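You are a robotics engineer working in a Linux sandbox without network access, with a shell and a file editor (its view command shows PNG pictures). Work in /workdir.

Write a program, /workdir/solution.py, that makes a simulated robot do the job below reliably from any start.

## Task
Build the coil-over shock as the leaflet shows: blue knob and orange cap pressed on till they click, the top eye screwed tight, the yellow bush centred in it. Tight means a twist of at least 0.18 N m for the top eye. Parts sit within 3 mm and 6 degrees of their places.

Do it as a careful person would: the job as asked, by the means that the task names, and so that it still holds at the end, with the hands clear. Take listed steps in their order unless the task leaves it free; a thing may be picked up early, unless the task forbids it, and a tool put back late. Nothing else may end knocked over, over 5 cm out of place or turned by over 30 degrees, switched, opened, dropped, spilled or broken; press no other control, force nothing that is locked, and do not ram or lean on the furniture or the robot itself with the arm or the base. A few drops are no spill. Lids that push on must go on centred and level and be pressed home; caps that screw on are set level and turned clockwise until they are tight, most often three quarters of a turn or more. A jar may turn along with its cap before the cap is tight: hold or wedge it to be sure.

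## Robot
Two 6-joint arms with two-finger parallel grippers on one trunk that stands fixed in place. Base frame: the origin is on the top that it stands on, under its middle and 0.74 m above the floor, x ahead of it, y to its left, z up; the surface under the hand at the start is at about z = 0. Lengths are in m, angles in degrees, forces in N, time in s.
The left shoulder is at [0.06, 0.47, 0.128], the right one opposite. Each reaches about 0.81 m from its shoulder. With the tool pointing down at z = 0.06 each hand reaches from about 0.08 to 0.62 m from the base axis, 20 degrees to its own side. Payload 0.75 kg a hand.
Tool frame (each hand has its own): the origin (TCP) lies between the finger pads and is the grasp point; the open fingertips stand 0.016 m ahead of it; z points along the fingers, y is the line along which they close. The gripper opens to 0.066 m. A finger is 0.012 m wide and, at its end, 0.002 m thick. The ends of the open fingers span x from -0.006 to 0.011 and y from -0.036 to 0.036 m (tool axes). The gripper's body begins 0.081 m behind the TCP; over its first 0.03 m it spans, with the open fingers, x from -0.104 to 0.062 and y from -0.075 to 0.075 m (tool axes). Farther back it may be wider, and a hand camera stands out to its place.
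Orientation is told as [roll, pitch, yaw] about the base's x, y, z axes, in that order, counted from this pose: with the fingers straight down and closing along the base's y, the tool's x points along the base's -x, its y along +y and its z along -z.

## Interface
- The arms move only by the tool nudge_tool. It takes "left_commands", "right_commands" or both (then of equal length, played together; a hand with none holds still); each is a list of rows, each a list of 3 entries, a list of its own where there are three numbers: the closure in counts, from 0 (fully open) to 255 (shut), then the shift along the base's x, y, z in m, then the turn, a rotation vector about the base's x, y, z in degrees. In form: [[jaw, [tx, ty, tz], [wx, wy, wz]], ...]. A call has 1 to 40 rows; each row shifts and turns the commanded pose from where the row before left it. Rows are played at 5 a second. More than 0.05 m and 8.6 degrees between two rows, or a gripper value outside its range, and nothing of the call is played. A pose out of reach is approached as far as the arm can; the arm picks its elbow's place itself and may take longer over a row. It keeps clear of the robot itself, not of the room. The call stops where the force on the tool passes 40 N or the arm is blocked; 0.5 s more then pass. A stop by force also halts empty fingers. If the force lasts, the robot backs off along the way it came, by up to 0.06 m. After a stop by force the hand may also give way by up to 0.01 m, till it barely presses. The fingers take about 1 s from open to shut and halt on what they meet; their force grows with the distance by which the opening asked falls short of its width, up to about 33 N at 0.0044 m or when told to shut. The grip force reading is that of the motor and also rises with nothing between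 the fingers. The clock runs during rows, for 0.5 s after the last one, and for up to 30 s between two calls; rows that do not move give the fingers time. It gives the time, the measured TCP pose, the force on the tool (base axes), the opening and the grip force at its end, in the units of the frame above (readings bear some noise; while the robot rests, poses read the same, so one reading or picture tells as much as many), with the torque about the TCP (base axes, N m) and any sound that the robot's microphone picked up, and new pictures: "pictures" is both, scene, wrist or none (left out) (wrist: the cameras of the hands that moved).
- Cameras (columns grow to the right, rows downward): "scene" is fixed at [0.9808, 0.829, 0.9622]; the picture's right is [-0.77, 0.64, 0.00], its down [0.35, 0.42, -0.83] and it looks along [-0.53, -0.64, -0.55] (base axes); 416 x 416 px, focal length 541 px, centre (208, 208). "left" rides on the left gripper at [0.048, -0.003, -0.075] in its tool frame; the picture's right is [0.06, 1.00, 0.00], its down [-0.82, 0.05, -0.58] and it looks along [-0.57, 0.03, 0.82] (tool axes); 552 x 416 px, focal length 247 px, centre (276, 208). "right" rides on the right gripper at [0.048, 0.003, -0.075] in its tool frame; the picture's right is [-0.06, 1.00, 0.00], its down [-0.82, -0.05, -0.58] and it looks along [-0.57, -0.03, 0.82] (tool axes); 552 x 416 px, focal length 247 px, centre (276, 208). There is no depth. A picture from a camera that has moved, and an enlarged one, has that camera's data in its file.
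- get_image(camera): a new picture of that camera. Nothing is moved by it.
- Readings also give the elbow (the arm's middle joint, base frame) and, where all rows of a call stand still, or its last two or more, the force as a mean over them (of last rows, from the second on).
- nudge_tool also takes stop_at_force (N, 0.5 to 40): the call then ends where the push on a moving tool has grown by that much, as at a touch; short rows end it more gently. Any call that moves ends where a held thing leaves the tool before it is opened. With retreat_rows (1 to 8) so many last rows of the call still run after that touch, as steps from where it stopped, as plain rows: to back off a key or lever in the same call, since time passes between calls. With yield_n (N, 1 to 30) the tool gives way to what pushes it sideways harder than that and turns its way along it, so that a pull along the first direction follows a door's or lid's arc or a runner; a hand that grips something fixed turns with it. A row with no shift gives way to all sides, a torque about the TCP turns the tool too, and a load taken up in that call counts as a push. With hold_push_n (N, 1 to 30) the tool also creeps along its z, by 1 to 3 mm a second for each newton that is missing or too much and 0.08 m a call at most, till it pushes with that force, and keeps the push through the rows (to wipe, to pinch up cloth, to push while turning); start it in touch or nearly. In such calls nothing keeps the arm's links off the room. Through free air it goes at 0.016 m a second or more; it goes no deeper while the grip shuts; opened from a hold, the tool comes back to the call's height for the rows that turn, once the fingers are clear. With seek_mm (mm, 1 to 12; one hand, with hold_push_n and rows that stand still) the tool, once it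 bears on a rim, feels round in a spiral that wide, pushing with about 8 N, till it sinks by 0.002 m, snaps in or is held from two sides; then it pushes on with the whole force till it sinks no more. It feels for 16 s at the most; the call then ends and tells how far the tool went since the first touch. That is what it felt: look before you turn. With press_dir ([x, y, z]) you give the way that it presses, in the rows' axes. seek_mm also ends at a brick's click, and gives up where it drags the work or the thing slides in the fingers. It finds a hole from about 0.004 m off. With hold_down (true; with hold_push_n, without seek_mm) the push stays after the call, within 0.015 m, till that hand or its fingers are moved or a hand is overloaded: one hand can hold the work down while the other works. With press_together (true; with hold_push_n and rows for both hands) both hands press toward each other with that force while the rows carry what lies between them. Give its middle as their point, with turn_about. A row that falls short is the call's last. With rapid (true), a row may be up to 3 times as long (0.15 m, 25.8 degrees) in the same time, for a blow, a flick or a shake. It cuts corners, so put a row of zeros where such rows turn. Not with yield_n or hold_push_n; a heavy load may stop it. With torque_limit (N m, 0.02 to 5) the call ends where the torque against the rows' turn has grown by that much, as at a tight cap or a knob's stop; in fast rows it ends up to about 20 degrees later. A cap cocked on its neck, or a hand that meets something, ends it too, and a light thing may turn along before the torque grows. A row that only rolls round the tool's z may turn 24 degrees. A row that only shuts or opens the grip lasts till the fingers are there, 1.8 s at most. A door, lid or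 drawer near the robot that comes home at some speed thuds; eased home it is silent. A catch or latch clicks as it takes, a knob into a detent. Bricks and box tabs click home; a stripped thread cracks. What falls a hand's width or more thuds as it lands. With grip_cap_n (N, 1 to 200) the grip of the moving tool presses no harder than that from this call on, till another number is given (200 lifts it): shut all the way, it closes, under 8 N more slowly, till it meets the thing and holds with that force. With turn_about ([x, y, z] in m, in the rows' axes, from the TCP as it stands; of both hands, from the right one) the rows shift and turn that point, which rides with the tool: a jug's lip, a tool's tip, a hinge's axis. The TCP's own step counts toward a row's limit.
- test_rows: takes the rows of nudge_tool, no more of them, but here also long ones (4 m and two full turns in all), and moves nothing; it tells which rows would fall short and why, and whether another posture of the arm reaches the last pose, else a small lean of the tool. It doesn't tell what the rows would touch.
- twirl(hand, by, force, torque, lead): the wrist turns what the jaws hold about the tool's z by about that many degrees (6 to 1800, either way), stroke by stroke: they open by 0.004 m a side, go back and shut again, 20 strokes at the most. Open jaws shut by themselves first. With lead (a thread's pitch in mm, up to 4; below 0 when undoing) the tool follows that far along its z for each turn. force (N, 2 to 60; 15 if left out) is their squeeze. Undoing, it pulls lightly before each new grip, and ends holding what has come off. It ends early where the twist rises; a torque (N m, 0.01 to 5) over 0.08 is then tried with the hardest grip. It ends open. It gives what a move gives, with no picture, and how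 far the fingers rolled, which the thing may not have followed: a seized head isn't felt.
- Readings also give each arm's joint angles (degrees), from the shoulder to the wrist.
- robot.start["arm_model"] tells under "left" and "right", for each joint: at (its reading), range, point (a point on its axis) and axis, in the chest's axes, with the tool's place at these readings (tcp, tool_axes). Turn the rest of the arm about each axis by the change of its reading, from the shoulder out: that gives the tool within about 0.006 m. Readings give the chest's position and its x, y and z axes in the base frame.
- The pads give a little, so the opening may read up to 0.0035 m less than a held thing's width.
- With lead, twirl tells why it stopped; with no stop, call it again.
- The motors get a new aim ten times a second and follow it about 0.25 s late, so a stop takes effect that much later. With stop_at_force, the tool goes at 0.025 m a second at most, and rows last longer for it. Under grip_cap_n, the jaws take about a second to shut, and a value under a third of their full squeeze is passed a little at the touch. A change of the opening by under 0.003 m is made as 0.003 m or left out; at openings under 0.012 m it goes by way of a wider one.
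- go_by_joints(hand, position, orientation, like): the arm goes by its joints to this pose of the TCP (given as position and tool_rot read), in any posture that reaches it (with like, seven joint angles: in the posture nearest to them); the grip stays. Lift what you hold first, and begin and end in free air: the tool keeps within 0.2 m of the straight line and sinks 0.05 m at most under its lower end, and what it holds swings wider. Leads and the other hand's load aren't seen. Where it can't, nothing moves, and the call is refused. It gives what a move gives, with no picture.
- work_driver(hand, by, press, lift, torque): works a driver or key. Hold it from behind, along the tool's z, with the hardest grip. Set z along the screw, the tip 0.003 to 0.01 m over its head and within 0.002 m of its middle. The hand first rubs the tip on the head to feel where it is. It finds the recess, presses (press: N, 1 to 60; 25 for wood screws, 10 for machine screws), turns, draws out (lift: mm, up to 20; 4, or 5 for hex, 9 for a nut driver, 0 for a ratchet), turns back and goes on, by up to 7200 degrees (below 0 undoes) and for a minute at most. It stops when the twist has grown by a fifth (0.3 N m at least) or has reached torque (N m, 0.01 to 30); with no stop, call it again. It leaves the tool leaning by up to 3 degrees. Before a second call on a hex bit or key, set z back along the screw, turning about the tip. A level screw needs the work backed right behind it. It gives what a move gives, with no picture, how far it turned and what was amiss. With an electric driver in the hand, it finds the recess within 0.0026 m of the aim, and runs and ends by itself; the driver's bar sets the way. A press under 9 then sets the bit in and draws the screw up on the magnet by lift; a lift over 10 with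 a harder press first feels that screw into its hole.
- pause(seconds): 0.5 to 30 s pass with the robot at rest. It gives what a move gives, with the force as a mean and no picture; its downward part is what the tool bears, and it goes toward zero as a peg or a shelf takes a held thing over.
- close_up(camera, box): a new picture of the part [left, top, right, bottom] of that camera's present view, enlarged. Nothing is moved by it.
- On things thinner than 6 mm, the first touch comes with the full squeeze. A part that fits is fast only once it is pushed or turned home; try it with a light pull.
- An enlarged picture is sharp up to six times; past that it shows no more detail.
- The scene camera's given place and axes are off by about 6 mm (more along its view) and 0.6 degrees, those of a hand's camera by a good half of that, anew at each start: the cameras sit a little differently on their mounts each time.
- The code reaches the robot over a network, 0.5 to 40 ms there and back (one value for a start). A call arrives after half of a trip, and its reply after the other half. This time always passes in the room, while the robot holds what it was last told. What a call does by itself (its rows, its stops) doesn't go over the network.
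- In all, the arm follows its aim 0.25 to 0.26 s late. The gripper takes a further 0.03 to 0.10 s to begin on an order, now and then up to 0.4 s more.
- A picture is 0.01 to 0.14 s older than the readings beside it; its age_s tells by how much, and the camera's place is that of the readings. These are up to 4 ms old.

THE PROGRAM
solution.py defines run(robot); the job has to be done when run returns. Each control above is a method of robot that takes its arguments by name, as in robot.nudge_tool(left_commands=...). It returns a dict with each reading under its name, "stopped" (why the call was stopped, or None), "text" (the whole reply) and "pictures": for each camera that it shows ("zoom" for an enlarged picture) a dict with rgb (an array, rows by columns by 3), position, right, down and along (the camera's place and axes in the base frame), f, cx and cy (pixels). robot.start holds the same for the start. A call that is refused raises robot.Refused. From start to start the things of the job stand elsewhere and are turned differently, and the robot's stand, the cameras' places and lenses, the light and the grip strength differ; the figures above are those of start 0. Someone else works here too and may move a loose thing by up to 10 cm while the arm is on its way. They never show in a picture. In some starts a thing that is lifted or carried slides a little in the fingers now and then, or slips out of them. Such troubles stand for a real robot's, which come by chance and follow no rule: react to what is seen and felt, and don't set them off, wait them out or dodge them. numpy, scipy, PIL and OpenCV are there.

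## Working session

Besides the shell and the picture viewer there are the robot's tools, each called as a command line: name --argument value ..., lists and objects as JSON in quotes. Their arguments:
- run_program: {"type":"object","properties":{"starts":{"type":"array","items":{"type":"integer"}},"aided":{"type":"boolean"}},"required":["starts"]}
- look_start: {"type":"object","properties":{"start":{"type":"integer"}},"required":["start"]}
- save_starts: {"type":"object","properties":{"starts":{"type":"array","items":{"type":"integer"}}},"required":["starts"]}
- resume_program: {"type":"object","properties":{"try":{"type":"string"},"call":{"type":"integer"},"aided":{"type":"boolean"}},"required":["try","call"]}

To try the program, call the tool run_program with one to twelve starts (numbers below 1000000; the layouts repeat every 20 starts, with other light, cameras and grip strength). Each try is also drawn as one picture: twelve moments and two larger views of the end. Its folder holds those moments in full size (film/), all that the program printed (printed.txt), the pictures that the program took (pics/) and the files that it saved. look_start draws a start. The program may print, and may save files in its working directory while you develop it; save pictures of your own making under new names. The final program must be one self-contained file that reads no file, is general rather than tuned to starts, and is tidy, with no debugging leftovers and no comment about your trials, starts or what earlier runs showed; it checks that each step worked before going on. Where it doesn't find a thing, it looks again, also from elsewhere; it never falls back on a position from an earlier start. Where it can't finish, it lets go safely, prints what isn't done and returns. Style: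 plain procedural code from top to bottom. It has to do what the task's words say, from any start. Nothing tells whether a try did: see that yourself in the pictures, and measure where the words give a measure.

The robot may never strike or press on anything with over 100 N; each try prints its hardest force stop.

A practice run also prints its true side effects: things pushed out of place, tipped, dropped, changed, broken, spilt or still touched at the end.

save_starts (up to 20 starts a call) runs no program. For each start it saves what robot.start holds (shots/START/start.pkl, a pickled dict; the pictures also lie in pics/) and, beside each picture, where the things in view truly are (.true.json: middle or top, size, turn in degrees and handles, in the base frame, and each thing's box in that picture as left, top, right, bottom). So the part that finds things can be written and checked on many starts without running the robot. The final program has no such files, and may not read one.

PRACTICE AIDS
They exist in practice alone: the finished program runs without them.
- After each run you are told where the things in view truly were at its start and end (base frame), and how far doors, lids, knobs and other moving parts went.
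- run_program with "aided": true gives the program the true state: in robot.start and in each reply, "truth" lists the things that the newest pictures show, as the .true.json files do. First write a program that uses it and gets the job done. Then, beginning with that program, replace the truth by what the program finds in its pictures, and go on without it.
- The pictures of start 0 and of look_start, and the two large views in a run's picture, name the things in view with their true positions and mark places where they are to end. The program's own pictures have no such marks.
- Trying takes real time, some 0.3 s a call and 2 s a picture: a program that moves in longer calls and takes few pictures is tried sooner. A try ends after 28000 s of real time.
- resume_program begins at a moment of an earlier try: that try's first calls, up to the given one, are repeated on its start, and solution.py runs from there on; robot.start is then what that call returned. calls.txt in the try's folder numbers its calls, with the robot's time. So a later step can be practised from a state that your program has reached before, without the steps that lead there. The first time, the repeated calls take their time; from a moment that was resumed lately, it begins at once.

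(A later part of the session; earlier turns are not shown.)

```bash
cd /workdir; cat src/p4*.py src/p5*.py
```

```text
# ---------------------------------------------------------------------------------------------
# Moving the soft arms, and looking
# ---------------------------------------------------------------------------------------------

OPEN = 66 * MM


def call(w, control, **arguments):
    """Use one of the robot's controls and keep its readings."""
    reply = getattr(w['robot'], control)(**arguments)
    take_readings(w, reply)
    note_reply(w, control, arguments, reply)
    return reply


def take_readings(w, reply):
    w['clicks'] += any(line.startswith('heard') and ('snap' in line or 'click' in line)
                       for line in reply.get('text', '').split('\n'))
    for hand in HANDS:
        if hand + '_joint angles' in reply:
            R = Rotation.from_euler('xyz', reply[hand + '_tool_rot'], degrees=True).as_matrix()
            T = pose(R @ TOOL_AT_ZERO, reply[hand + '_position'])
            q = np.delete(reply[hand + '_joint angles'], 2) * JOINT_SIGN[hand] * DEG
            w[hand]['q'] = converge(hand, T, q, lambda j: chain(hand, j)[0], 0.06 * DEG)
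            w[hand]['width'] = reply[hand + '_width']
            w[hand]['force'] = np.array(reply[hand + '_ft_force'])
            w[hand]['torque'] = np.array(reply[hand + '_ft_torque'])


def tool(w, hand):
    return tool_pose(hand, w[hand]['q'], w['x'])


def azimuth_of(w, hand, near):
    """The azimuth that the tool faces, counted so that it lies near a given one."""
    return near + wrap(heading(tool(w, hand)[:3, 1]) - np.pi / 2 - near)


def joints_for(w, hand, T, near):
    return converge(hand, T, near, lambda q: tool_pose(hand, q, w['x']))


def sag(q):
    """How far the joints hang below their command."""
    weights = np.array([[0, 0, 0], [3.3, 2.7, 0.4], [0, 1.15, 0.6], [0, 0, 0], [0, 0, 1.95],
                        [0, 0, 0]])
    return weights @ levers(q) * DEG


def friction(q):
    """How far the joints trail their command."""
    return np.array([0.12, 0.42, 0.5, 0.1, 0.25, 0.1]) * DEG + [0, 0.47 * abs(sag(q)[1]), 0, 0, 0, 0]


def between(hand, start, end, step=0.03):
    """Joint waypoints after start, up to end, close enough to each other to be rows."""
    count = 1
    while True:
        path = np.linspace(start, end, count + 1)
        poses = [chain(hand, q)[0] for q in path]
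        steps = np.array([gap(a, b) for a, b in zip(poses[1:], poses)])
        worst = max(norm(steps[:, :3]).max() / step, norm(steps[:, 3:]).max() / (7 * DEG))
        if worst <= 1:
            return list(path[1:])
        count = int(count * worst) + 1


def play(w, hand, commands, **options):
    """Send joint commands as rows. False if the robot stopped short of them."""
    arm = w[hand]
    rows = []
    for command in commands:
        for q in between(hand, arm['command'], command, 0.048):
            step = gap(chain(hand, q)[0], chain(hand, arm['command'])[0])
            rows.append([arm['jaw'], step[:3].tolist(), (step[3:] / DEG).tolist()])
            arm['command'] = q
    for first in range(0, len(rows), 40):
        reply = call(w, 'nudge_tool', **{hand + '_commands': rows[first:first + 40]}, **options)
        if "robot's body" in reply['text']:
            arm['refused'].append(arm['command'])
        if reply['stopped'] or 'out of reach' in reply['text']:
            arm['command'] = arm['q'] - sag(arm['q']) - arm['bias']
            return False
    return True


def swing(w, hand, q):
    """Go to a posture by the joints, through free air. False if that was refused or stopped."""
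    arm = w[hand]
    command = q - sag(q)
    T = chain(hand, command)[0]
    angles = Rotation.from_matrix(T[:3, :3] @ TOOL_AT_ZERO).as_euler('xyz', degrees=True)
    try:
        reply = call(w, 'go_by_joints', hand=hand, position=T[:3, 3].tolist(),
                     orientation=angles.tolist(),
                     like=np.insert(command * JOINT_SIGN[hand] / DEG, 2, 0).tolist())
    except w['robot'].Refused as refusal:
        note('REFUSED', refusal, q / DEG)
        arm['refused'].append(q)
        return False
    arm['command'], arm['bias'] = command, np.zeros(6)
    return not reply['stopped']


def follow(w, hand, path, push=np.zeros(6), **options):
    """Lead the joints along a path, ahead of their sag and friction, building up a push."""
    arm = w[hand]
    commands, way = [], np.zeros(6)
    for i, (before, q) in enumerate(zip([arm['q']] + path, path)):
        way = np.clip(way + (q - before) / (0.15 * DEG), -1, 1)
        bend = jacobian(hand, q).T @ push / STIFFNESS * (i + 1) / len(path)
        commands.append(q - sag(q) - arm['bias'] + friction(q) * way + bend)
    return play(w, hand, commands + commands[-1:], **options)


def line_to(w, hand, T, step):
    """Joint waypoints that take the tool straight to T."""
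    start = tool(w, hand)
    change = gap(T, start)
    count = int(max(norm(change[:3]) / step, norm(change[3:]) / (4 * DEG))) + 1
    path = [w[hand]['q']]
    for i in range(count):
        path.append(joints_for(w, hand, nudged(start, change * (i + 1) / count), path[-1]))
    return path[1:]


def slide(w, hand, T, step=0.012, push=np.zeros(6)):
    return follow(w, hand, line_to(w, hand, T, step), push)


def settle(w, hand, T, tolerance=MM, tries=6):
    """Bring the tool to T through free air, correcting till it is there. False if it stays off."""
    arm = w[hand]
    for _ in range(tries):
        miss = gap(T, tool(w, hand))
        if norm(miss[:3] * [1, 1, 0.7]) < tolerance and norm(miss[3:]) < 1.2 * DEG:
            break
        path = line_to(w, hand, T, 0.012)
        if not follow(w, hand, path):
            return False
        short = (arm['q'] - path[-1]) * [0.3, 0.5, 0.5, 0, 0.3, 0]
        arm['bias'] = np.clip(arm['bias'] + short, -0.8 * DEG, 0.8 * DEG)
    note('settle', _, gap(T, tool(w, hand)) * [1e3, 1e3, 1e3, 57, 57, 57], arm['bias'] / DEG)
    return norm(gap(T, tool(w, hand))[:3]) < 5 * MM


def set_jaws(w, hand, width, force=200):
    """Open or shut the fingers, the arm standing still; gives the opening reached."""
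    w[hand]['jaw'] = int(np.clip(255 * (1 - width / OPEN), 0, 255))
    play(w, hand, 5 * [w[hand]['command']], grip_cap_n=force)
    return w[hand]['width']


def load_lost(arm):
    return bool(arm['held']) and arm['width'] < arm['gripped'] - 6 * MM


def look(w, camera, at=None, radius=0.05):
    """A new picture, enlarged about a point if one is given, with what is known to block it."""
    picture = None
    if at is not None:
        whole = w['views'][camera]
        if camera in HANDS:
            given = chain(camera, w[camera]['q'])[0] @ inv(chain(camera, whole['q'])[0])
            whole = dict(whole, given=given @ whole['given'], q=w[camera]['q'])
        uv, depth = project(dict(whole, T=camera_pose(whole, w['x'])), np.asarray(at))
        size = np.array(whole['rgb'].shape[1::-1])
        half = size / 2 * np.clip(2 * radius * whole['f'] / max(depth, 0.02) / size[1], 0.17, 1)
        middle = np.clip(uv, half, size - half)
        box = np.r_[middle - half, middle + half].round().tolist()
        picture = call(w, 'close_up', camera=camera, box=box)['pictures']['zoom']
    else:
        picture = call(w, 'get_image', camera=camera)['pictures'][camera]
    return make_view(w, camera, picture, whole=at is None)


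def make_view(w, camera, picture, whole=True):
    left, _, right = np.linalg.svd(np.c_[picture['right'], picture['down'], picture['along']])
    view = dict(camera=camera, given=pose(left @ right, picture['position']), f=picture['f'],
                centre=np.array([picture['cx'], picture['cy']]) - 0.5, layers={}, screens=[],
                rgb=picture['rgb'].astype(np.float32), white=w['white'][camera])
    view['arms'] = {hand: (w[hand]['q'], w[hand]['width']) for hand in HANDS}
    if camera in HANDS:
        view['q'], view['width'] = view['arms'][camera]
    refresh(w, view)
    if whole:
        w['views'][camera] = view
        view['white'] = w['white'][camera] = table_colour(view)
    return view


def refresh(w, view, screens=()):
    """Bring a view's camera pose up to date, and note what blocks its sight."""
    view['T'], view['screens'] = camera_pose(view, w['x']), list(screens)
    for hand, (q, width) in view['arms'].items():
        if view['camera'] in (hand, 'scene'):
            T, finger = tool_pose(hand, q, w['x']), pose(place=[0, width / 2, 0])
            view['screens'] += [(FINGER_SOLIDS, T @ finger), (FINGER_SOLIDS, T @ MIRROR @ finger)]
    return view
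# ---------------------------------------------------------------------------------------------
# Keeping clear: routes and grasps
# ---------------------------------------------------------------------------------------------

def skin(solids, step):
    """Points along the edges of convex solids."""
    lines = [line for solid in solids for line in solid['lines']]
    return np.vstack([np.linspace(a, b, int(norm(b - a) / step) + 2) for a, b in lines])


FINGER_SKIN = skin(FINGER_SOLIDS, 12 * MM)
PALM_SKIN = np.r_[
    grid([-24, 0, 24], np.linspace(-75, 75, 15), [-68, -111]),
    grid([45, 62], np.linspace(-30, 30, 6), [-81, -105, -130]),
    grid([-45, -65], np.linspace(-25, 25, 6), [-84, -110, -135]),
    grid([-85, -104], np.linspace(-25, 25, 6), [-93, -115, -135])] * MM
POLE = np.array([-0.12, 0, 1.0])
ARM_BASE = [(0.06, 0.106, 0.05), (0.06, 0.093, 0.088), (0.06, 0.078, 0.19),
            (-0.03, 0.07, 0.085), (-0.095, 0.075, 0.085)]


def facing(azimuth, tilt):
    """The tool's orientation with its fingers tilted from straight down towards an azimuth."""
    return rz(azimuth) @ ry(np.pi - tilt)


def surroundings(w, but=()):
    """What stands about: upright cylinders (x, y, radius, top), the jig, the leaflet's distance."""
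    jig = jig_pose(w['x'])
    flask = apply(jig, RESERVOIR)
    posts = [[*jig[:2, 3], r, top] for r, top in ((0.03, 0.052), (0.021, 0.083),
                                                  (0.0165, 0.166), (0.013, BODY_TOP),
                                                  (0.006, ROD_TIP))]
    posts += [[*flask[:2], 0.018, 0.123], [*flask[:2], 0.004, STEM_TOP], [0, 0, 0.052, 0.06],
              [*(flask + jig[:3, 3])[:2] / 2, 0.025, 0.078]]
    posts += [[x, SHOULDER[hand][1], r, top] for hand in HANDS for x, r, top in ARM_BASE]
    posts += [[*apply(w['board'], peg)[:2], PARTS[name]['peg'], 0.027]
              for name, peg in PEGS.items() if name not in but]
    for name, T in {**w['loose'], **w['mounted']}.items():
        if name not in but:
            ends = apply(T, np.outer([0, 0.5, 1], UP) * PARTS[name]['height'])
            radius = PARTS[name]['radius']
            posts += [[*end[:2], radius, ends[:, 2].max() + radius * np.sin(lean(T))]
                      for end in (ends if lean(T) > 10 * DEG else ends[:1])]
    return dict(posts=np.array(posts), jig=inv(jig), board=inv(w['board']), leaflet=w['leaflet'])


def room_for(around, points, floor=True):
    """How far each point is from its surroundings."""
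    posts, local = around['posts'], apply(around['jig'], points)
    x, y, z = points.T[:, :, None]
    gaps = [np.maximum(np.hypot(x - posts[:, 0], y - posts[:, 1]) - posts[:, 2],
                       z - posts[:, 3]).min(1),
            (abs(local - [0.048, 0, 0]) - [0.095, 0.055, 0.014]).max(1),
            (abs(apply(around['board'], points)) - BOARD).max(1),
            np.maximum(0.86 * (around['leaflet'] + 0.6 * local[:, 2] - local[:, 1]),
                       local[:, 2] - 0.275),
            norm(np.cross(points, unit(POLE))) - 0.03]
    return np.min(gaps + floor * [points[:, 2]], 0)


def clearance(w, around, hand, q, width, load=None, floor=True):
    """How far the arm, and the points of a load given in its tool frame, are from all else."""
    T = tool_pose(hand, q, w['x'])
    finger = FINGER_SKIN + [0, width / 2, 0]
    points = np.r_[finger, finger * [1, -1, 1], PALM_SKIN, np.zeros((0, 3)) if load is None else load]
    _, _, elbow, wrist, _, _ = chain(hand, q)[1]
    links = np.r_[np.linspace(elbow, wrist, 8), np.linspace(wrist, apply(T, -0.12 * UP), 4)]
    return min(room_for(around, apply(T, points), floor).min(), room_for(around, links).min() - 0.04)


def was_refused(arm, q):
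    return any(abs(q - refused).max() < 12 * DEG for refused in arm['refused'])


def load_points(name, grip):
    """The outline of a held part, in the tool frame."""
    part = PARTS[name]
    rim = np.array([rz(a)[:, 0] for a in np.arange(16) * np.pi / 8]) * part['radius']
    levels = np.linspace(0, part['height'], 2 + int(part['height'] / 0.03))
    return apply(grip, np.vstack([rim + level * UP for level in levels]))


def waypoints(w, hand, ends, count):
    """Postures to go by: above both ends, and at random between them with any load upright."""
    found = []
    for q in ends:
        for _ in range(7):
            q = joints_for(w, hand, shifted(tool_pose(hand, q, w['x']), 0.04 * UP), q)
            found.append(q)
    for mix, scatter in RNG.random((count, 2)):
        q = [mix, 1 - mix] @ ends + scatter * RNG.normal(size=6) * [0.5, 0.6, 0.5, 0.3, 0.5, 0.5]
        if w[hand]['held']:
            T = tool_pose(hand, q, w['x'])
            righting = np.cross((T @ grip_pose(w[hand], w['x']))[:3, 2], UP)
            q = joints_for(w, hand, nudged(T, np.r_[0, 0, 0, righting]), q)
        found.append(q)
    return [q for q in found if within_limits(q) and abs(q[4]) > 8 * DEG]


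def shortest_way(hand, stops, allowed):
    """The shortest series of stops from the first to the second by allowed postures, or None."""
    cost = norm((stops[:, None] - stops) * [1, 1, 1, 0.5, 0.5, 0.3]) + 0.15
    checked = set()
    for _ in range(400):
        before, way = dijkstra(cost, indices=0, return_predecessors=True)[1], [1]
        if before[1] < 0:
            break
        while way[0]:
            way.insert(0, before[way[0]])
        for a, b in sorted(set(zip(way, way[1:])) - checked):
            if not all(map(allowed, RNG.permutation(between(hand, stops[a], stops[b], 0.02)))):
                cost[a, b] = cost[b, a] = np.inf
                break
            checked.add((a, b))
        else:
            return stops[way]
    return None


def route(w, hand, goal, margin=0.022):
    """Postures that lead to a goal clear of everything, or None. As far as it can be, a load is
    carried upright, low and over the middle of the table."""
    arm, around, ends = w[hand], surroundings(w), np.array([w[hand]['q'], goal])
    load = load_points(arm['held'], grip_pose(arm, w['x'])) if arm['held'] else None
    tight = [clearance(w, around, hand, q, arm['width'], load) - 3 * MM for q in ends]
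    if tight[1] < -3 * MM or was_refused(arm, goal):
        return None

    def exposure(q):
        if not arm['held']:
            return np.zeros(3)
        T = tool_pose(hand, q, w['x']) @ grip_pose(arm, w['x'])
        return np.array([lean(T), abs(apply(around['jig'], T[:3, 3])[1]), T[2, 3]])

    def allowed(q):
        need = min(margin, *(tight + 0.015 * norm(ends - q)))
        return ((exposure(q) < limits).all() and (norm(q - ends[0]) < 0.4 or not was_refused(arm, q))
                and clearance(w, around, hand, q, arm['width'], load) > need)

    for count, *leeway in ((0, 12, 20, 30), (150, 12, 20, 30), (300, 15, 30, 200),
                           (300, 25, 60, 300), (300, 180, 300, 400)):
        limits = np.max([[0, 0.1, 0.12], *map(exposure, ends)], 0) + np.r_[DEG, MM, MM] * leeway
        stops = [*ends, *filter(allowed, waypoints(w, hand, ends, count))]
        way = shortest_way(hand, np.array(stops), allowed)
        if way is not None:
            note('route', count, leeway, len(way))
            return [q for a, b in zip(way, way[1:])
                    for q in np.linspace(a, b, int(abs(b - a).max() / (50 * DEG)) + 2)[1:]]
    return None


def go(w, hand, T):
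    """Take the tool to a pose in free air. False if there is no way, or its load got lost."""
    goal = posture(hand, T, w['x'])
    for _ in range(4):
        path = None if goal is None or load_lost(w[hand]) else route(w, hand, goal)
        note('travel', hand, T[:3, 3], 'NO WAY' if path is None else (len(path), goal / DEG))
        if path is None:
            break
        if all(swing(w, hand, q) for q in path):
            return True
    return False


def park(w, hand):
    T = pose(facing(0, 0), SHOULDER[hand] * [1, 1, 0] + [0.24, 0, 0.32])
    return norm(tool(w, hand)[:3, 3] - T[:3, 3]) < 0.03 or go(w, hand, T)


def travel(w, hand, T):
    """Go to a pose, with the other arm out of the way."""
    return park(w, HANDS[hand == 'left']) and go(w, hand, T)


def grasp_pose(foot, azimuth, tilt, low):
    """The tool's pose with the fingertips beside an upright part, so high above its foot."""
    R = facing(azimuth, tilt)
    contact = R @ [(5 + 5 * np.clip(tilt / (30 * DEG), -1, 1)) * MM, 0, 15 * MM]
    return pose(R, foot + [-contact[0], -contact[1], low - (FINGERTIP @ R[2]).min()])


def backed(T, distance, up=0.0):
    """A tool pose drawn back along the fingers, and raised."""
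    return shifted(T, up * UP - distance * T[:3, 2])


def room_along(w, around, hand, poses, width):
    """The tool's clearance at each pose of a series, as far as the arm can follow them; and how
    awkward its posture gets."""
    q = posture(hand, poses[0], w['x'])
    rooms, strain = [], 0
    for T in poses if q is not None else []:
        before, q = q, joints_for(w, hand, T, q)
        miss = gap(T, tool_pose(hand, q, w['x']))
        if (norm(miss[:3]) > MM or norm(miss[3:]) > 1.5 * DEG or abs(q - before).max() > 30 * DEG
                or not within_limits(q) or was_refused(w[hand], q)):
            break
        rooms.append(clearance(w, around, hand, q, width, floor=False))
        strain = max(strain, abs(q[3]) + abs(q[5]) / 2 + 4 * max(0, 0.95 - q[2]))
    return np.r_[rooms, np.full(len(poses) - len(rooms), -1.0)], strain


def opening_for(name):
    return min(OPEN, PARTS[name]['width'] + 0.022)


def grasp_of(name, T, azimuth, tilt, low):
    """The tool's pose that takes a part which stands at T; the bush is taken by its rear end."""
    return grasp_pose(T[:3, 3] - (name == 'bush') * 12 * MM * rz(azimuth)[:, 0], azimuth, tilt, low)


def plan_grasp(w, hand, name, T, tilt):
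    """The easiest way to take a part that stands at T, or to set it down there, or None."""
    around = surroundings(w, [name])
    low = max(PARTS[name]['low'], MM - T[2, 3])
    azimuths = heading(T[:3, 3] - SHOULDER[hand]) + np.arange(-165, 166, 11) * DEG
    if name in ('eye', 'bush'):
        azimuths = heading(T[:3, 0]) + np.array([90, 270] + [0, 180] * (name == 'eye')) * DEG
    plans = []
    for azimuth in azimuths:
        grasp = grasp_of(name, T, azimuth, tilt, low)
        poses = [backed(grasp, 0.04, 0.005), backed(grasp, 0.02), grasp, backed(grasp, 0, 0.03)]
        rooms, strain = room_along(w, around, hand, poses, opening_for(name))
        if rooms.min() > 3 * MM:
            ease = min(rooms.min() / 0.012, 1) - 0.15 * strain + RNG.normal() * 0.02
            plans.append(dict(hand=hand, azimuth=azimuth, tilt=tilt, low=low, ease=ease))
    return max(plans, key=lambda plan: plan['ease'], default=None)


def plan_fetch(w, name, T):
    """The grasp with which a part that stands at T can be mounted; None if that is too hard."""
    plan = plan_grasp(w, w[PARTS[name]['arm']], name, T, PARTS[name]['tilt'])
    return plan if plan and plan['ease'] > 0.15 else None


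def free_places(w, hand, name, start, tilt):
    """Spots on the table, the handiest first, to which a hand can bring a part from its pose start
    and where it can be fetched well; each with the azimuth in which to set it down."""
    spots = np.r_[[start[:3, 3] * [1, 1, 0]],
                  grid(np.arange(0.03, 0.335, 0.03), np.arange(-0.39, 0.4, 0.03), [0])]
    room = room_for(surroundings(w, [name]), spots + MM * UP, False) - PARTS[name]['radius']
    awkward = sum(abs(norm(spots - SHOULDER[h]) - 0.38) for h in (hand, w[PARTS[name]['arm']]))
    awkward += 0.5 * norm(spots - spots[0]) - 2 * np.minimum(room, 0.06)
    awkward[0] = -1
    order = np.argsort(awkward)
    for spot in spots[order[room[order] > 0.012]][:40]:
        T = pose(rz(heading(start[:3, 0])), spot)
        again = plan_fetch(w, name, T)
        put = again and again['ease'] > 0.55 and plan_grasp(w, hand, name, T, tilt)
        if put and put['ease'] > 0.5:
            yield spot, put['azimuth']


def plan_staging(w, name):
    """Any grasp with which a part can be brought to a better place, or None."""
    start = w['loose'][name]
    for hand in sorted(HANDS, key=lambda hand: norm(start[:3, 3] - SHOULDER[hand])):
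        for tilt in np.array([25, 10, 40, -2, -10, -18, -30]) * DEG:
            plan = plan_grasp(w, hand, name, start, tilt)
            if plan and plan['ease'] > 0.2 and next(free_places(w, hand, name, start, tilt), None):
                return plan
    return None


def seat_of(w, name, level=None):
    """The pose of a part's foot at a level of its way home, which runs down this pose's z axis."""
    start = pose(place=apply(jig_pose(w['x']), RESERVOIR * (name == 'knob')))
    if name == 'bush':
        start = pose(w['mounted']['eye'][:3, :3] @ rz(w['side']) @ SIDEWAYS,
                     place_of(w, 'eye') + EYE_MIDDLE)
    return start @ pose(place=UP * (PARTS[name]['level'] if level is None else level))


def place_of(w, name, level=None):
    return seat_of(w, name, level)[:3, 3]


def tool_on(seat, hold, azimuth):
    """The tool's pose that puts a foot, which has the pose hold in the tool frame, on a seat."""
    return seat @ pose(rz(azimuth + np.pi / 2 - heading(hold[1, :3]))) @ inv(hold)


def plan_descent(w, hand, name, hold, top, end, width):
    """The cost and azimuth of the best way to lower a part from the top level towards the end,
    and the level to which the hand gets; or None."""
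    around = surroundings(w, [name] + ['eye'] * (name == 'bush'))
    levels = end + (top - end) * np.linspace(1, 0, 2 + int((top - end) / 0.012)) ** 1.5
    radial = heading(apply(inv(seat_of(w, name)), SHOULDER[hand])) + np.pi
    plans = []
    for azimuth in radial + np.arange(-180, 180, 10) * DEG:
        poses = [tool_on(seat_of(w, name, level), hold, azimuth) for level in levels]
        rooms, strain = room_along(w, around, hand, poses, width)
        count = np.argmin(np.r_[rooms, 0] > 4 * MM)
        if count:
            cost = (levels[count - 1] - end) / 0.02 + 0.3 * strain
            cost -= 50 * min(rooms[:count].min(), 0.008)
            cost += 0.1 * norm(gap(poses[0], tool(w, hand))[3:])
            plans.append((cost, azimuth, levels[count - 1]))
    return min(plans, default=None)
```

```bash
cd /workdir; cat src/p6*.py src/p7*.py
```

```text
# ---------------------------------------------------------------------------------------------
# Finding the jig and the parts
# ---------------------------------------------------------------------------------------------

def jig_by_colours(view):
    """The jig's place and yaw, roughly: a dark plate with brass bolts, blue jaws, a gold flask."""
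    around = np.r_[grid(np.linspace(-55, 151, 8), [-67, 67], [0]),
                   grid([-60, 156], np.linspace(-50, 50, 4), [0])]
    cues = [('dark', grid(np.linspace(-25, 120, 6), [-44, 44], [10]), 1),
            ('dark', grid([-37, 133], [-20, 0, 20], [10]), 0.5),
            ('dark', grid([0], [0], np.linspace(100, 150, 4)), 0.5),
            ('gold', grid([85], [-10, 0, 10], np.linspace(65, 110, 4)), 1),
            ('gold', grid([-36, 132], [-44, 44], [13]), 1),
            ('blue', grid([-12, 12], [-18, 18], [22, 37]), 1), ('pale', around, 1)]
    places = grid(np.arange(0.08, 0.3, 0.003), np.arange(-0.18, 0.18, 0.003), [0])
    found = []
    for yaw in (90 * DEG, -90 * DEG):
        score = 0
        for colour, points, weight in cues:
            uv = project(view, places[:, None] + MM * points @ rz(yaw).T)[0]
            score = score + weight * sample(layer(view, colour), uv).mean(1)
        found.append((score.max(), [*places[score.argmax(), :2], yaw]))
    return max(found)[1]


def screens(w, jig=True, but=()):
    """The shapes and poses of what is on the jig, and of the jig itself or else the held part."""
    found = [(SHAPE[name], T) for name, T in w['mounted'].items() if name not in but]
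    if jig:
        return found + [(JIG, jig_pose(w['x']))]
    return found + [(SHAPE[w[hand]['held']], held_pose(w, hand)) for hand in HANDS if w[hand]['held']]


def convincing(found):
    return bool(found) and found['score'] > 0.42 and found['surprise'] < 30 and found['count'] > 20


def sight_jig(w, view, tries=2, hiding=()):
    """Correct the model by the jig as this view shows it. False if it doesn't show it well."""
    found = sight(w, refresh(w, view, hiding), JIG, jig_pose, spread(0.25, 0.08), tries)
    good = bool(found) and found['score'] > 0.55 and found['surprise'] < 40 and found['count'] > 50
    show(w, view, 'jig', JIG, found, good)
    if good:
        learn(w, view, found)
    return good


def sight_fingers(w, view):
    """Correct the camera's mount by where it shows the fingers."""
    view['screens'] = []
    found = sight(w, view, finger_outline(view['width']),
                  lambda x: tool_pose(view['camera'], view['q'], x), spread(0.3, 0.3))
    show(w, view, 'fingers', finger_outline(view['width']), found, found and found['score'] > 0.6)
    if found and found['score'] > 0.6 and found['surprise'] < 25:
        learn(w, view, found)


def calibrate(w, views):
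    """Fit the model to the first views, the clearest first. Gives the views that agreed."""
    def clarity(view):
        found = sight(w, refresh(w, view), JIG, jig_pose, spread(0.25, 0.08), 4)
        return found['rank'] + 0.05 * np.log(found['count']) if found else 0

    views = sorted(views, key=clarity, reverse=True)
    agreed = []
    for tries in (4, 1):
        w['doubt'] = np.diag(ERRORS ** 2)
        for view in views:
            if view['camera'] in HANDS:
                sight_fingers(w, view)
        agreed = [view for view in views if sight_jig(w, view, tries)]
    return agreed


def look_around(w, hand):
    """Pictures of the arm's half of the table from above, the jig in most of them."""
    towards = heading(jig_pose(w['x'])[:3, 3] - SHOULDER[hand])
    inward, views = np.sign(towards), []
    for aside, out, height, tilt, roll in ((-30, 0.22, 0.3, -12, 20), (-20, 0.36, 0.31, 5, -25),
                                           (0, 0.3, 0.31, 35, 0), (8, 0.33, 0.31, 5, 30),
                                           (0, 0.2, 0.3, -15, 0)):
        turn = towards + inward * aside * DEG
        place = SHOULDER[hand] * [1, 1, 0] + rz(turn) @ [out, 0, height]
        if travel(w, hand, pose(facing(turn, tilt * DEG) @ rz(inward * roll * DEG), place)):
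            views.append(look(w, hand))
    return views


def survey(w):
    """Look over the table with every camera, and find the jig roughly."""
    for hand in HANDS:
        swing(w, hand, w[hand]['q'])
        park(w, hand)
    scene = look(w, 'scene')
    w['x'][SLOT['jig']] = jig_by_colours(scene)
    closer = look(w, 'scene', apply(jig_pose(w['x']), [0.04, 0, 0.12]), 0.2)
    sight_jig(w, closer, 4)
    w['near'], w['far'] = HANDS if np.sin(w['x'][SLOT['jig']][2]) < 0 else HANDS[::-1]
    return [scene, closer] + look_around(w, w['near']) + look_around(w, w['far'])


STEP = 4 * MM
TABLE = grid(np.arange(140) * STEP - 0.12, np.arange(250) * STEP - 0.5, [0]).reshape(140, 250, 3)


def rough_map(view, shape, places, possible):
    """How well a round shape matches the view at each place of a grid; 0 where it is hidden."""
    scores = np.zeros(places.shape[:2])
    top = UP * shape[0]['profile'][:, 1].max()
    seen = possible & unhidden(view, (places + top).reshape(-1, 3)).reshape(scores.shape)
    near = cv2.dilate(layer(view, shape[0]['colour']), np.ones((21, 21)))
    tinted = seen & (sample(near, project(view, places + top)[0]) > 0.4)
    for i, j in grid(range(0, len(places), 20), range(0, places.shape[1], 20), [0])[:, :2]:
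        tile = np.s_[int(i):int(i) + 20, int(j):int(j) + 20]
        feet = places[tile][tinted[tile]]
        if len(feet):
            T = pose(place=feet[norm(feet - feet.mean(0)).argmin()])
            edges = visible_edges(dict(view, screens=[]), shape, T)
            if len(edges['points']) > 10:
                uv = project(view, feet[:, None] + edges['points'])[0]
                normals = picture_edges(view, edges, T)[1]
                scores[tile][tinted[tile]] = support(view, edges, normals, uv, 'coarse')
    return np.where(seen, scores - 0.2, 0)


def match_map(views, name, level, possible=True):
    """How well the views show a part standing on this level, at each place over the table."""
    shape = STAND_IN.get(name, [SHAPE[name]])[0]
    return sum(rough_map(view, shape, TABLE + level * UP, possible) for view in views)


def find_board(views):
    """The pose of the board on whose pegs four of the parts are kept."""
    maps = {name: match_map(views, name, peg[2]).astype(np.float32) for name, peg in PEGS.items()}
    found = []
    for yaw in np.arange(0, 360, 2) * DEG:
        cells = {name: (TABLE + rz(yaw) @ peg - TABLE[0, 0]) / STEP for name, peg in PEGS.items()}
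        score = sum(sample(maps[name], cells[name][..., 1::-1]) for name in PEGS)
        found.append((score.max(), yaw, score.argmax()))
    _, yaw, cell = max(found)
    return pose(rz(yaw), TABLE.reshape(-1, 3)[cell])


def sight_standing(w, view, name, T, doubt, yaws=None):
    """Fit a part that stands upright near T, turned by one of the yaws."""
    shape = sunk(SHAPE[name]) if T[2, 3] < MM else SHAPE[name]
    if T[2, 3] > BOARD[2] + MM:
        shape = PEGGED.get(name, shape)
    slack = spread([doubt, doubt, 0.4], [0.4, 0.4, 18 if name in STAND_IN else 0.01])
    starts = [T] if yaws is None else [pose(rz(yaw), T[:3, 3]) for yaw in yaws]
    return best_of(sight(w, view, shape, lambda x: start, slack, 1) for start in starts)


def footings(w, name):
    """The levels on which a part may stand, each with the places where that is so."""
    local = apply(inv(w['board']), TABLE)[..., :2]
    beyond = (abs(local) - BOARD[:2]).max(2)
    pegs = {other: norm(local - peg[:2]) for other, peg in PEGS.items()}
    found = [(0, beyond > 0), (BOARD[2], (beyond < 0) & (np.min([*pegs.values()], 0) > 0.015))]
    return found + ([(PEGS[name][2], pegs[name] < 0.016)] if name in PEGS else [])


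def search(w, name, views, footing):
    """The pose of a loose part that the views agree on best, or None."""
    yaws = STAND_IN[name][1] if name in STAND_IN else None
    around = dict(surroundings(w, [name]), leaflet=1, board=pose(place=UP))
    peaks = []
    for level, possible in footing:
        scores = match_map(views, name, level, possible)
        for i, j in zip(*best_peaks(scores, 12)):
            if scores[i, j] > 0 and room_for(around, TABLE[i, j:j + 1], False) > 4 * MM:
                peaks.append((scores[i, j], TABLE[i, j] + level * UP))
    best = (None, 0.9)
    peaks.sort(key=lambda peak: -peak[0])
    for rough, foot in peaks[:3]:
        if rough < 0.6 * peaks[0][0]:
            break
        middle = foot[None] + UP * PARTS[name]['height'] / 2
        good = [view for view in views if unhidden(view, middle)[0]]
        good.sort(key=lambda view: norm(view['T'][:3, 3] - foot) / view['f'])
        fits = [sight_standing(w, view, name, pose(place=foot), 4, yaws) for view in good[:3]]
        fits = sorted(filter(None, fits), key=lambda found: -found['rank'])[:2]
        score = np.mean([found['rank'] for found in fits]) if fits else 0
        score -= 0.3 * (1 - rough / peaks[0][0])
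        note('  candidate', name, foot, rough, score, [round(f['score'], 2) for f in fits])
        if score > best[1]:
            T = fits[0]['T']
            best = (pose(rz(heading(T[:3, 0])), [*T[:2, 3], foot[2]]), score)
    note('found', name, best[1], best[0] is not None and best[0][:3, 3] * 1e3)
    return best[0]


def find_parts(w, views):
    """Find all the loose parts, the most striking first, and how far off the leaflet must be."""
    views = [refresh(w, view, screens(w)) for view in views]
    w['board'] = find_board(views)
    note('board', w['board'][:3, 3] * 1e3, heading(w['board'][:3, 0]) / DEG)
    w['loose'] = {name: w['board'] @ pose(place=peg) for name, peg in PEGS.items()}
    for name in ('spring', 'cap', 'ring', 'helper', 'knob', 'cone', 'coupler', 'perch'):
        T = search(w, name, views, footings(w, name)[:1])
        if T is not None:
            w['loose'][name] = T
    feet = apply(inv(jig_pose(w['x'])), [T[:3, 3] for T in w['loose'].values()])
    w['leaflet'] = max(0.15, feet[:, 1].max() + 0.06)


def look_closely(w, hand, name):
    """Bring a loose part's pose up to date with the hand's camera. False if it isn't there."""
    T = w['loose'][name]
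    view = refresh(w, look(w, hand), screens(w))
    yaws = heading(T[:3, 0]) + STAND_IN[name][1] if name in ('helper', 'spring') else None
    found = sight_standing(w, view, name, T, 4, yaws)
    show(w, view, name, SHAPE[name], found, convincing(found))
    if convincing(found):
        seen = learn(w, view, found)
        w['loose'][name] = pose(rz(heading(seen[:3, 0])), [*seen[:2, 3], T[2, 3]])
    return convincing(found)


def look_above(w, spot):
    """Pictures of a spot on the table, from above it and from the scene camera."""
    hand = min(HANDS, key=lambda hand: norm(spot - SHOULDER[hand]))
    out = np.clip(norm((spot - SHOULDER[hand])[:2]) - 0.03, 0.22, 0.42)
    set_jaws(w, hand, OPEN)
    views = []
    for aside, tilt in ((-12, -15), (12, -5)):
        turn = heading(spot - SHOULDER[hand]) + aside * DEG
        T = pose(facing(turn, tilt * DEG), SHOULDER[hand] * [1, 1, 0] + rz(turn) @ [out, 0, 0.2])
        if travel(w, hand, T) or travel(w, hand, shifted(T, 0.1 * UP)):
            views.append(look(w, hand))
    return views + [look(w, 'scene', spot, 0.2)]


def find_again(w, name, spot=None):
    """Look for a part near a spot, if one is given, and then all over the table."""
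    for hand in [None] * (spot is not None) + [w['near'], w['far']]:
        views = look_around(w, hand) + [look(w, 'scene')] if hand else look_above(w, spot)
        T = search(w, name, [refresh(w, view, screens(w)) for view in views], footings(w, name))
        note('found again', name, T is not None and T[:3, 3] * 1e3)
        if T is not None:
            w['loose'][name] = T
            return True
    return False
# ---------------------------------------------------------------------------------------------
# Taking parts, and setting them down
# ---------------------------------------------------------------------------------------------

SOFT_GRIP = 6  # N, under which the cone stays round


def holder(w):
    return next((hand for hand in HANDS if w[hand]['held']), None)


def held_pose(w, hand, x=None):
    x = w['x'] if x is None else x
    return tool_pose(hand, w[hand]['q'], x) @ grip_pose(w[hand], x)


def loosen_grip(w, mm, degrees):
    """Allow for the held part's having moved in the fingers."""
    name = w[holder(w)]['held']
    w['doubt'][SLOT['grip'], SLOT['grip']] += spread(mm, np.array([1, 1, name in STAND_IN]) * degrees)


def sight_held(w, hand, view):
    """Correct the grip by the held part as this view shows it. False if it doesn't show it."""
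    name = w[hand]['held']
    refresh(w, view, screens(w))
    found = sight(w, view, SHAPE[name], lambda x: held_pose(w, hand, x), spread(0.2, 0.2), 3)
    if view['camera'] == hand and not (convincing(found) and found['surprise'] < 12):
        loosen_grip(w, 4, 7)
        found = sight(w, view, SHAPE[name], lambda x: held_pose(w, hand, x), spread(0.2, 0.2), 6)
    show(w, view, 'held ' + name, SHAPE[name], found, convincing(found))
    if convincing(found):
        learn(w, view, found)
    return convincing(found)


def grip(w, hand, name):
    """Shut the fingers on a part; they open again unless they stop at about its width."""
    w[hand]['gripped'] = set_jaws(w, hand, 0, SOFT_GRIP if name == 'cone' else 200)
    good = 0.45 * PARTS[name]['width'] < w[hand]['gripped'] < PARTS[name]['width'] + 3 * MM
    if not good:
        set_jaws(w, hand, opening_for(name))
    return good


def start_holding(w, hand, name, T, tilt):
    """Count a part, gripped while it had the pose T, as held midway between the fingers."""
    w[hand].update(held=name, tilt=tilt, grip=inv(tool(w, hand)) @ T)
    w[hand]['grip'][1, 3] = 0
    w['x'][SLOT['grip']] = w['doubt'][SLOT['grip']] = w['doubt'][:, SLOT['grip']] = 0
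    loosen_grip(w, 1.5, 2.5)


def let_go(w, hand):
    """Open the fingers and draw the hand back; gives where the part was left."""
    name, T = w[hand]['held'], held_pose(w, hand)
    set_jaws(w, hand, min(OPEN, w[hand]['width'] + 0.015))
    w[hand]['held'] = None
    slide(w, hand, backed(tool(w, hand), 0.04, 0.005), 0.008)
    return T


def pick(w, name, plan):
    """Look at a loose part from close by, take it and lift it. False if that failed."""
    hand, arm = plan['hand'], w[plan['hand']]

    def azimuth():
        turn = wrap(heading(w['loose'][name][:3, 0]) - plan['azimuth'], np.pi / 2)
        return plan['azimuth'] + turn * (name in ('eye', 'bush'))

    def grasp():
        return grasp_of(name, w['loose'][name], azimuth(), plan['tilt'], plan['low'])

    set_jaws(w, hand, opening_for(name))
    if not travel(w, hand, backed(grasp(), 0.04, 0.005)):
        return False
    for distance, tolerance in ((0.02, 2 * MM), (0.004, 1.2 * MM)):
        good = look_closely(w, hand, name) and settle(w, hand, backed(grasp(), distance), tolerance)
        if not good:
            break
    for distance in (0, 1.5 * MM, 3 * MM) if good else ():
        settle(w, hand, backed(grasp(), distance), tries=3)
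        good = grip(w, hand, name)
        note('gripped', name, arm['gripped'], gap(tool(w, hand), grasp()) * [1e3, 1e3, 1e3, 57, 57, 57])
        if good or arm['gripped'] < PARTS[name]['width']:
            break
    if not good:
        slide(w, hand, backed(grasp(), 0.04, 0.005))
        return False
    if name == 'bush':
        w['loose'][name][:3, :3] = rz(azimuth() - np.pi / 2)
    start_holding(w, hand, name, w['loose'].pop(name), plan['tilt'])
    slide(w, hand, backed(tool(w, hand), 0, 0.032), 0.006)
    return not load_lost(arm) and sight_held(w, hand, look(w, hand))


def hold_of(w, hand):
    """The pose of the held part's foot in the tool frame."""
    return grip_pose(w[hand], w['x']) @ LEADING_END[w[hand]['held']]


def has_slid(w, hand):
    """Whether the held part hangs too low in the fingers to be carried safely."""
    part = PARTS[w[hand]['held']]
    tips = apply(inv(grip_pose(w[hand], w['x'])), FINGERTIP)[:, 2].min()
    return tips > max(part['low'], MM) + max(3.2 * MM, 0.08 * part['height'])


def set_down(w, hand):
    """Stand the held part on the table, where it can be fetched well. False if there's no way."""
    name = w[hand]['held']

    def above(height):
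        return tool_on(pose(place=spot + height * UP), grip_pose(w[hand], w['x']), azimuth)

    for spot, azimuth in free_places(w, hand, name, held_pose(w, hand), w[hand]['tilt']):
        if abs(wrap(azimuth_of(w, hand, azimuth) - azimuth)) < 25 * DEG:
            azimuth = azimuth_of(w, hand, azimuth)
        note('set down', name, spot, azimuth / DEG)
        if travel(w, hand, above(0.03)):
            break
    else:
        return False
    loosen_grip(w, 1, 2)
    sight_held(w, hand, look(w, hand))
    settle(w, hand, above(0.008), 2 * MM)
    slide(w, hand, above(-0.002), 0.003)
    T = let_go(w, hand)
    w['loose'][name] = pose(rz(heading(T[:3, 0])), T[:3, 3] * [1, 1, 0])
    return True


def make_room(w, name):
    """Move away the loose part that is most in the way of another."""
    def hindrance(other):
        return PARTS[other]['height'] - norm(w['loose'][other][:3, 3] - w['loose'][name][:3, 3])

    other = max(set(w['loose']) - {name}, key=hindrance, default=None)
    plan = other and plan_staging(w, other)
    return bool(plan) and pick(w, other, plan) and set_down(w, plan['hand'])
```

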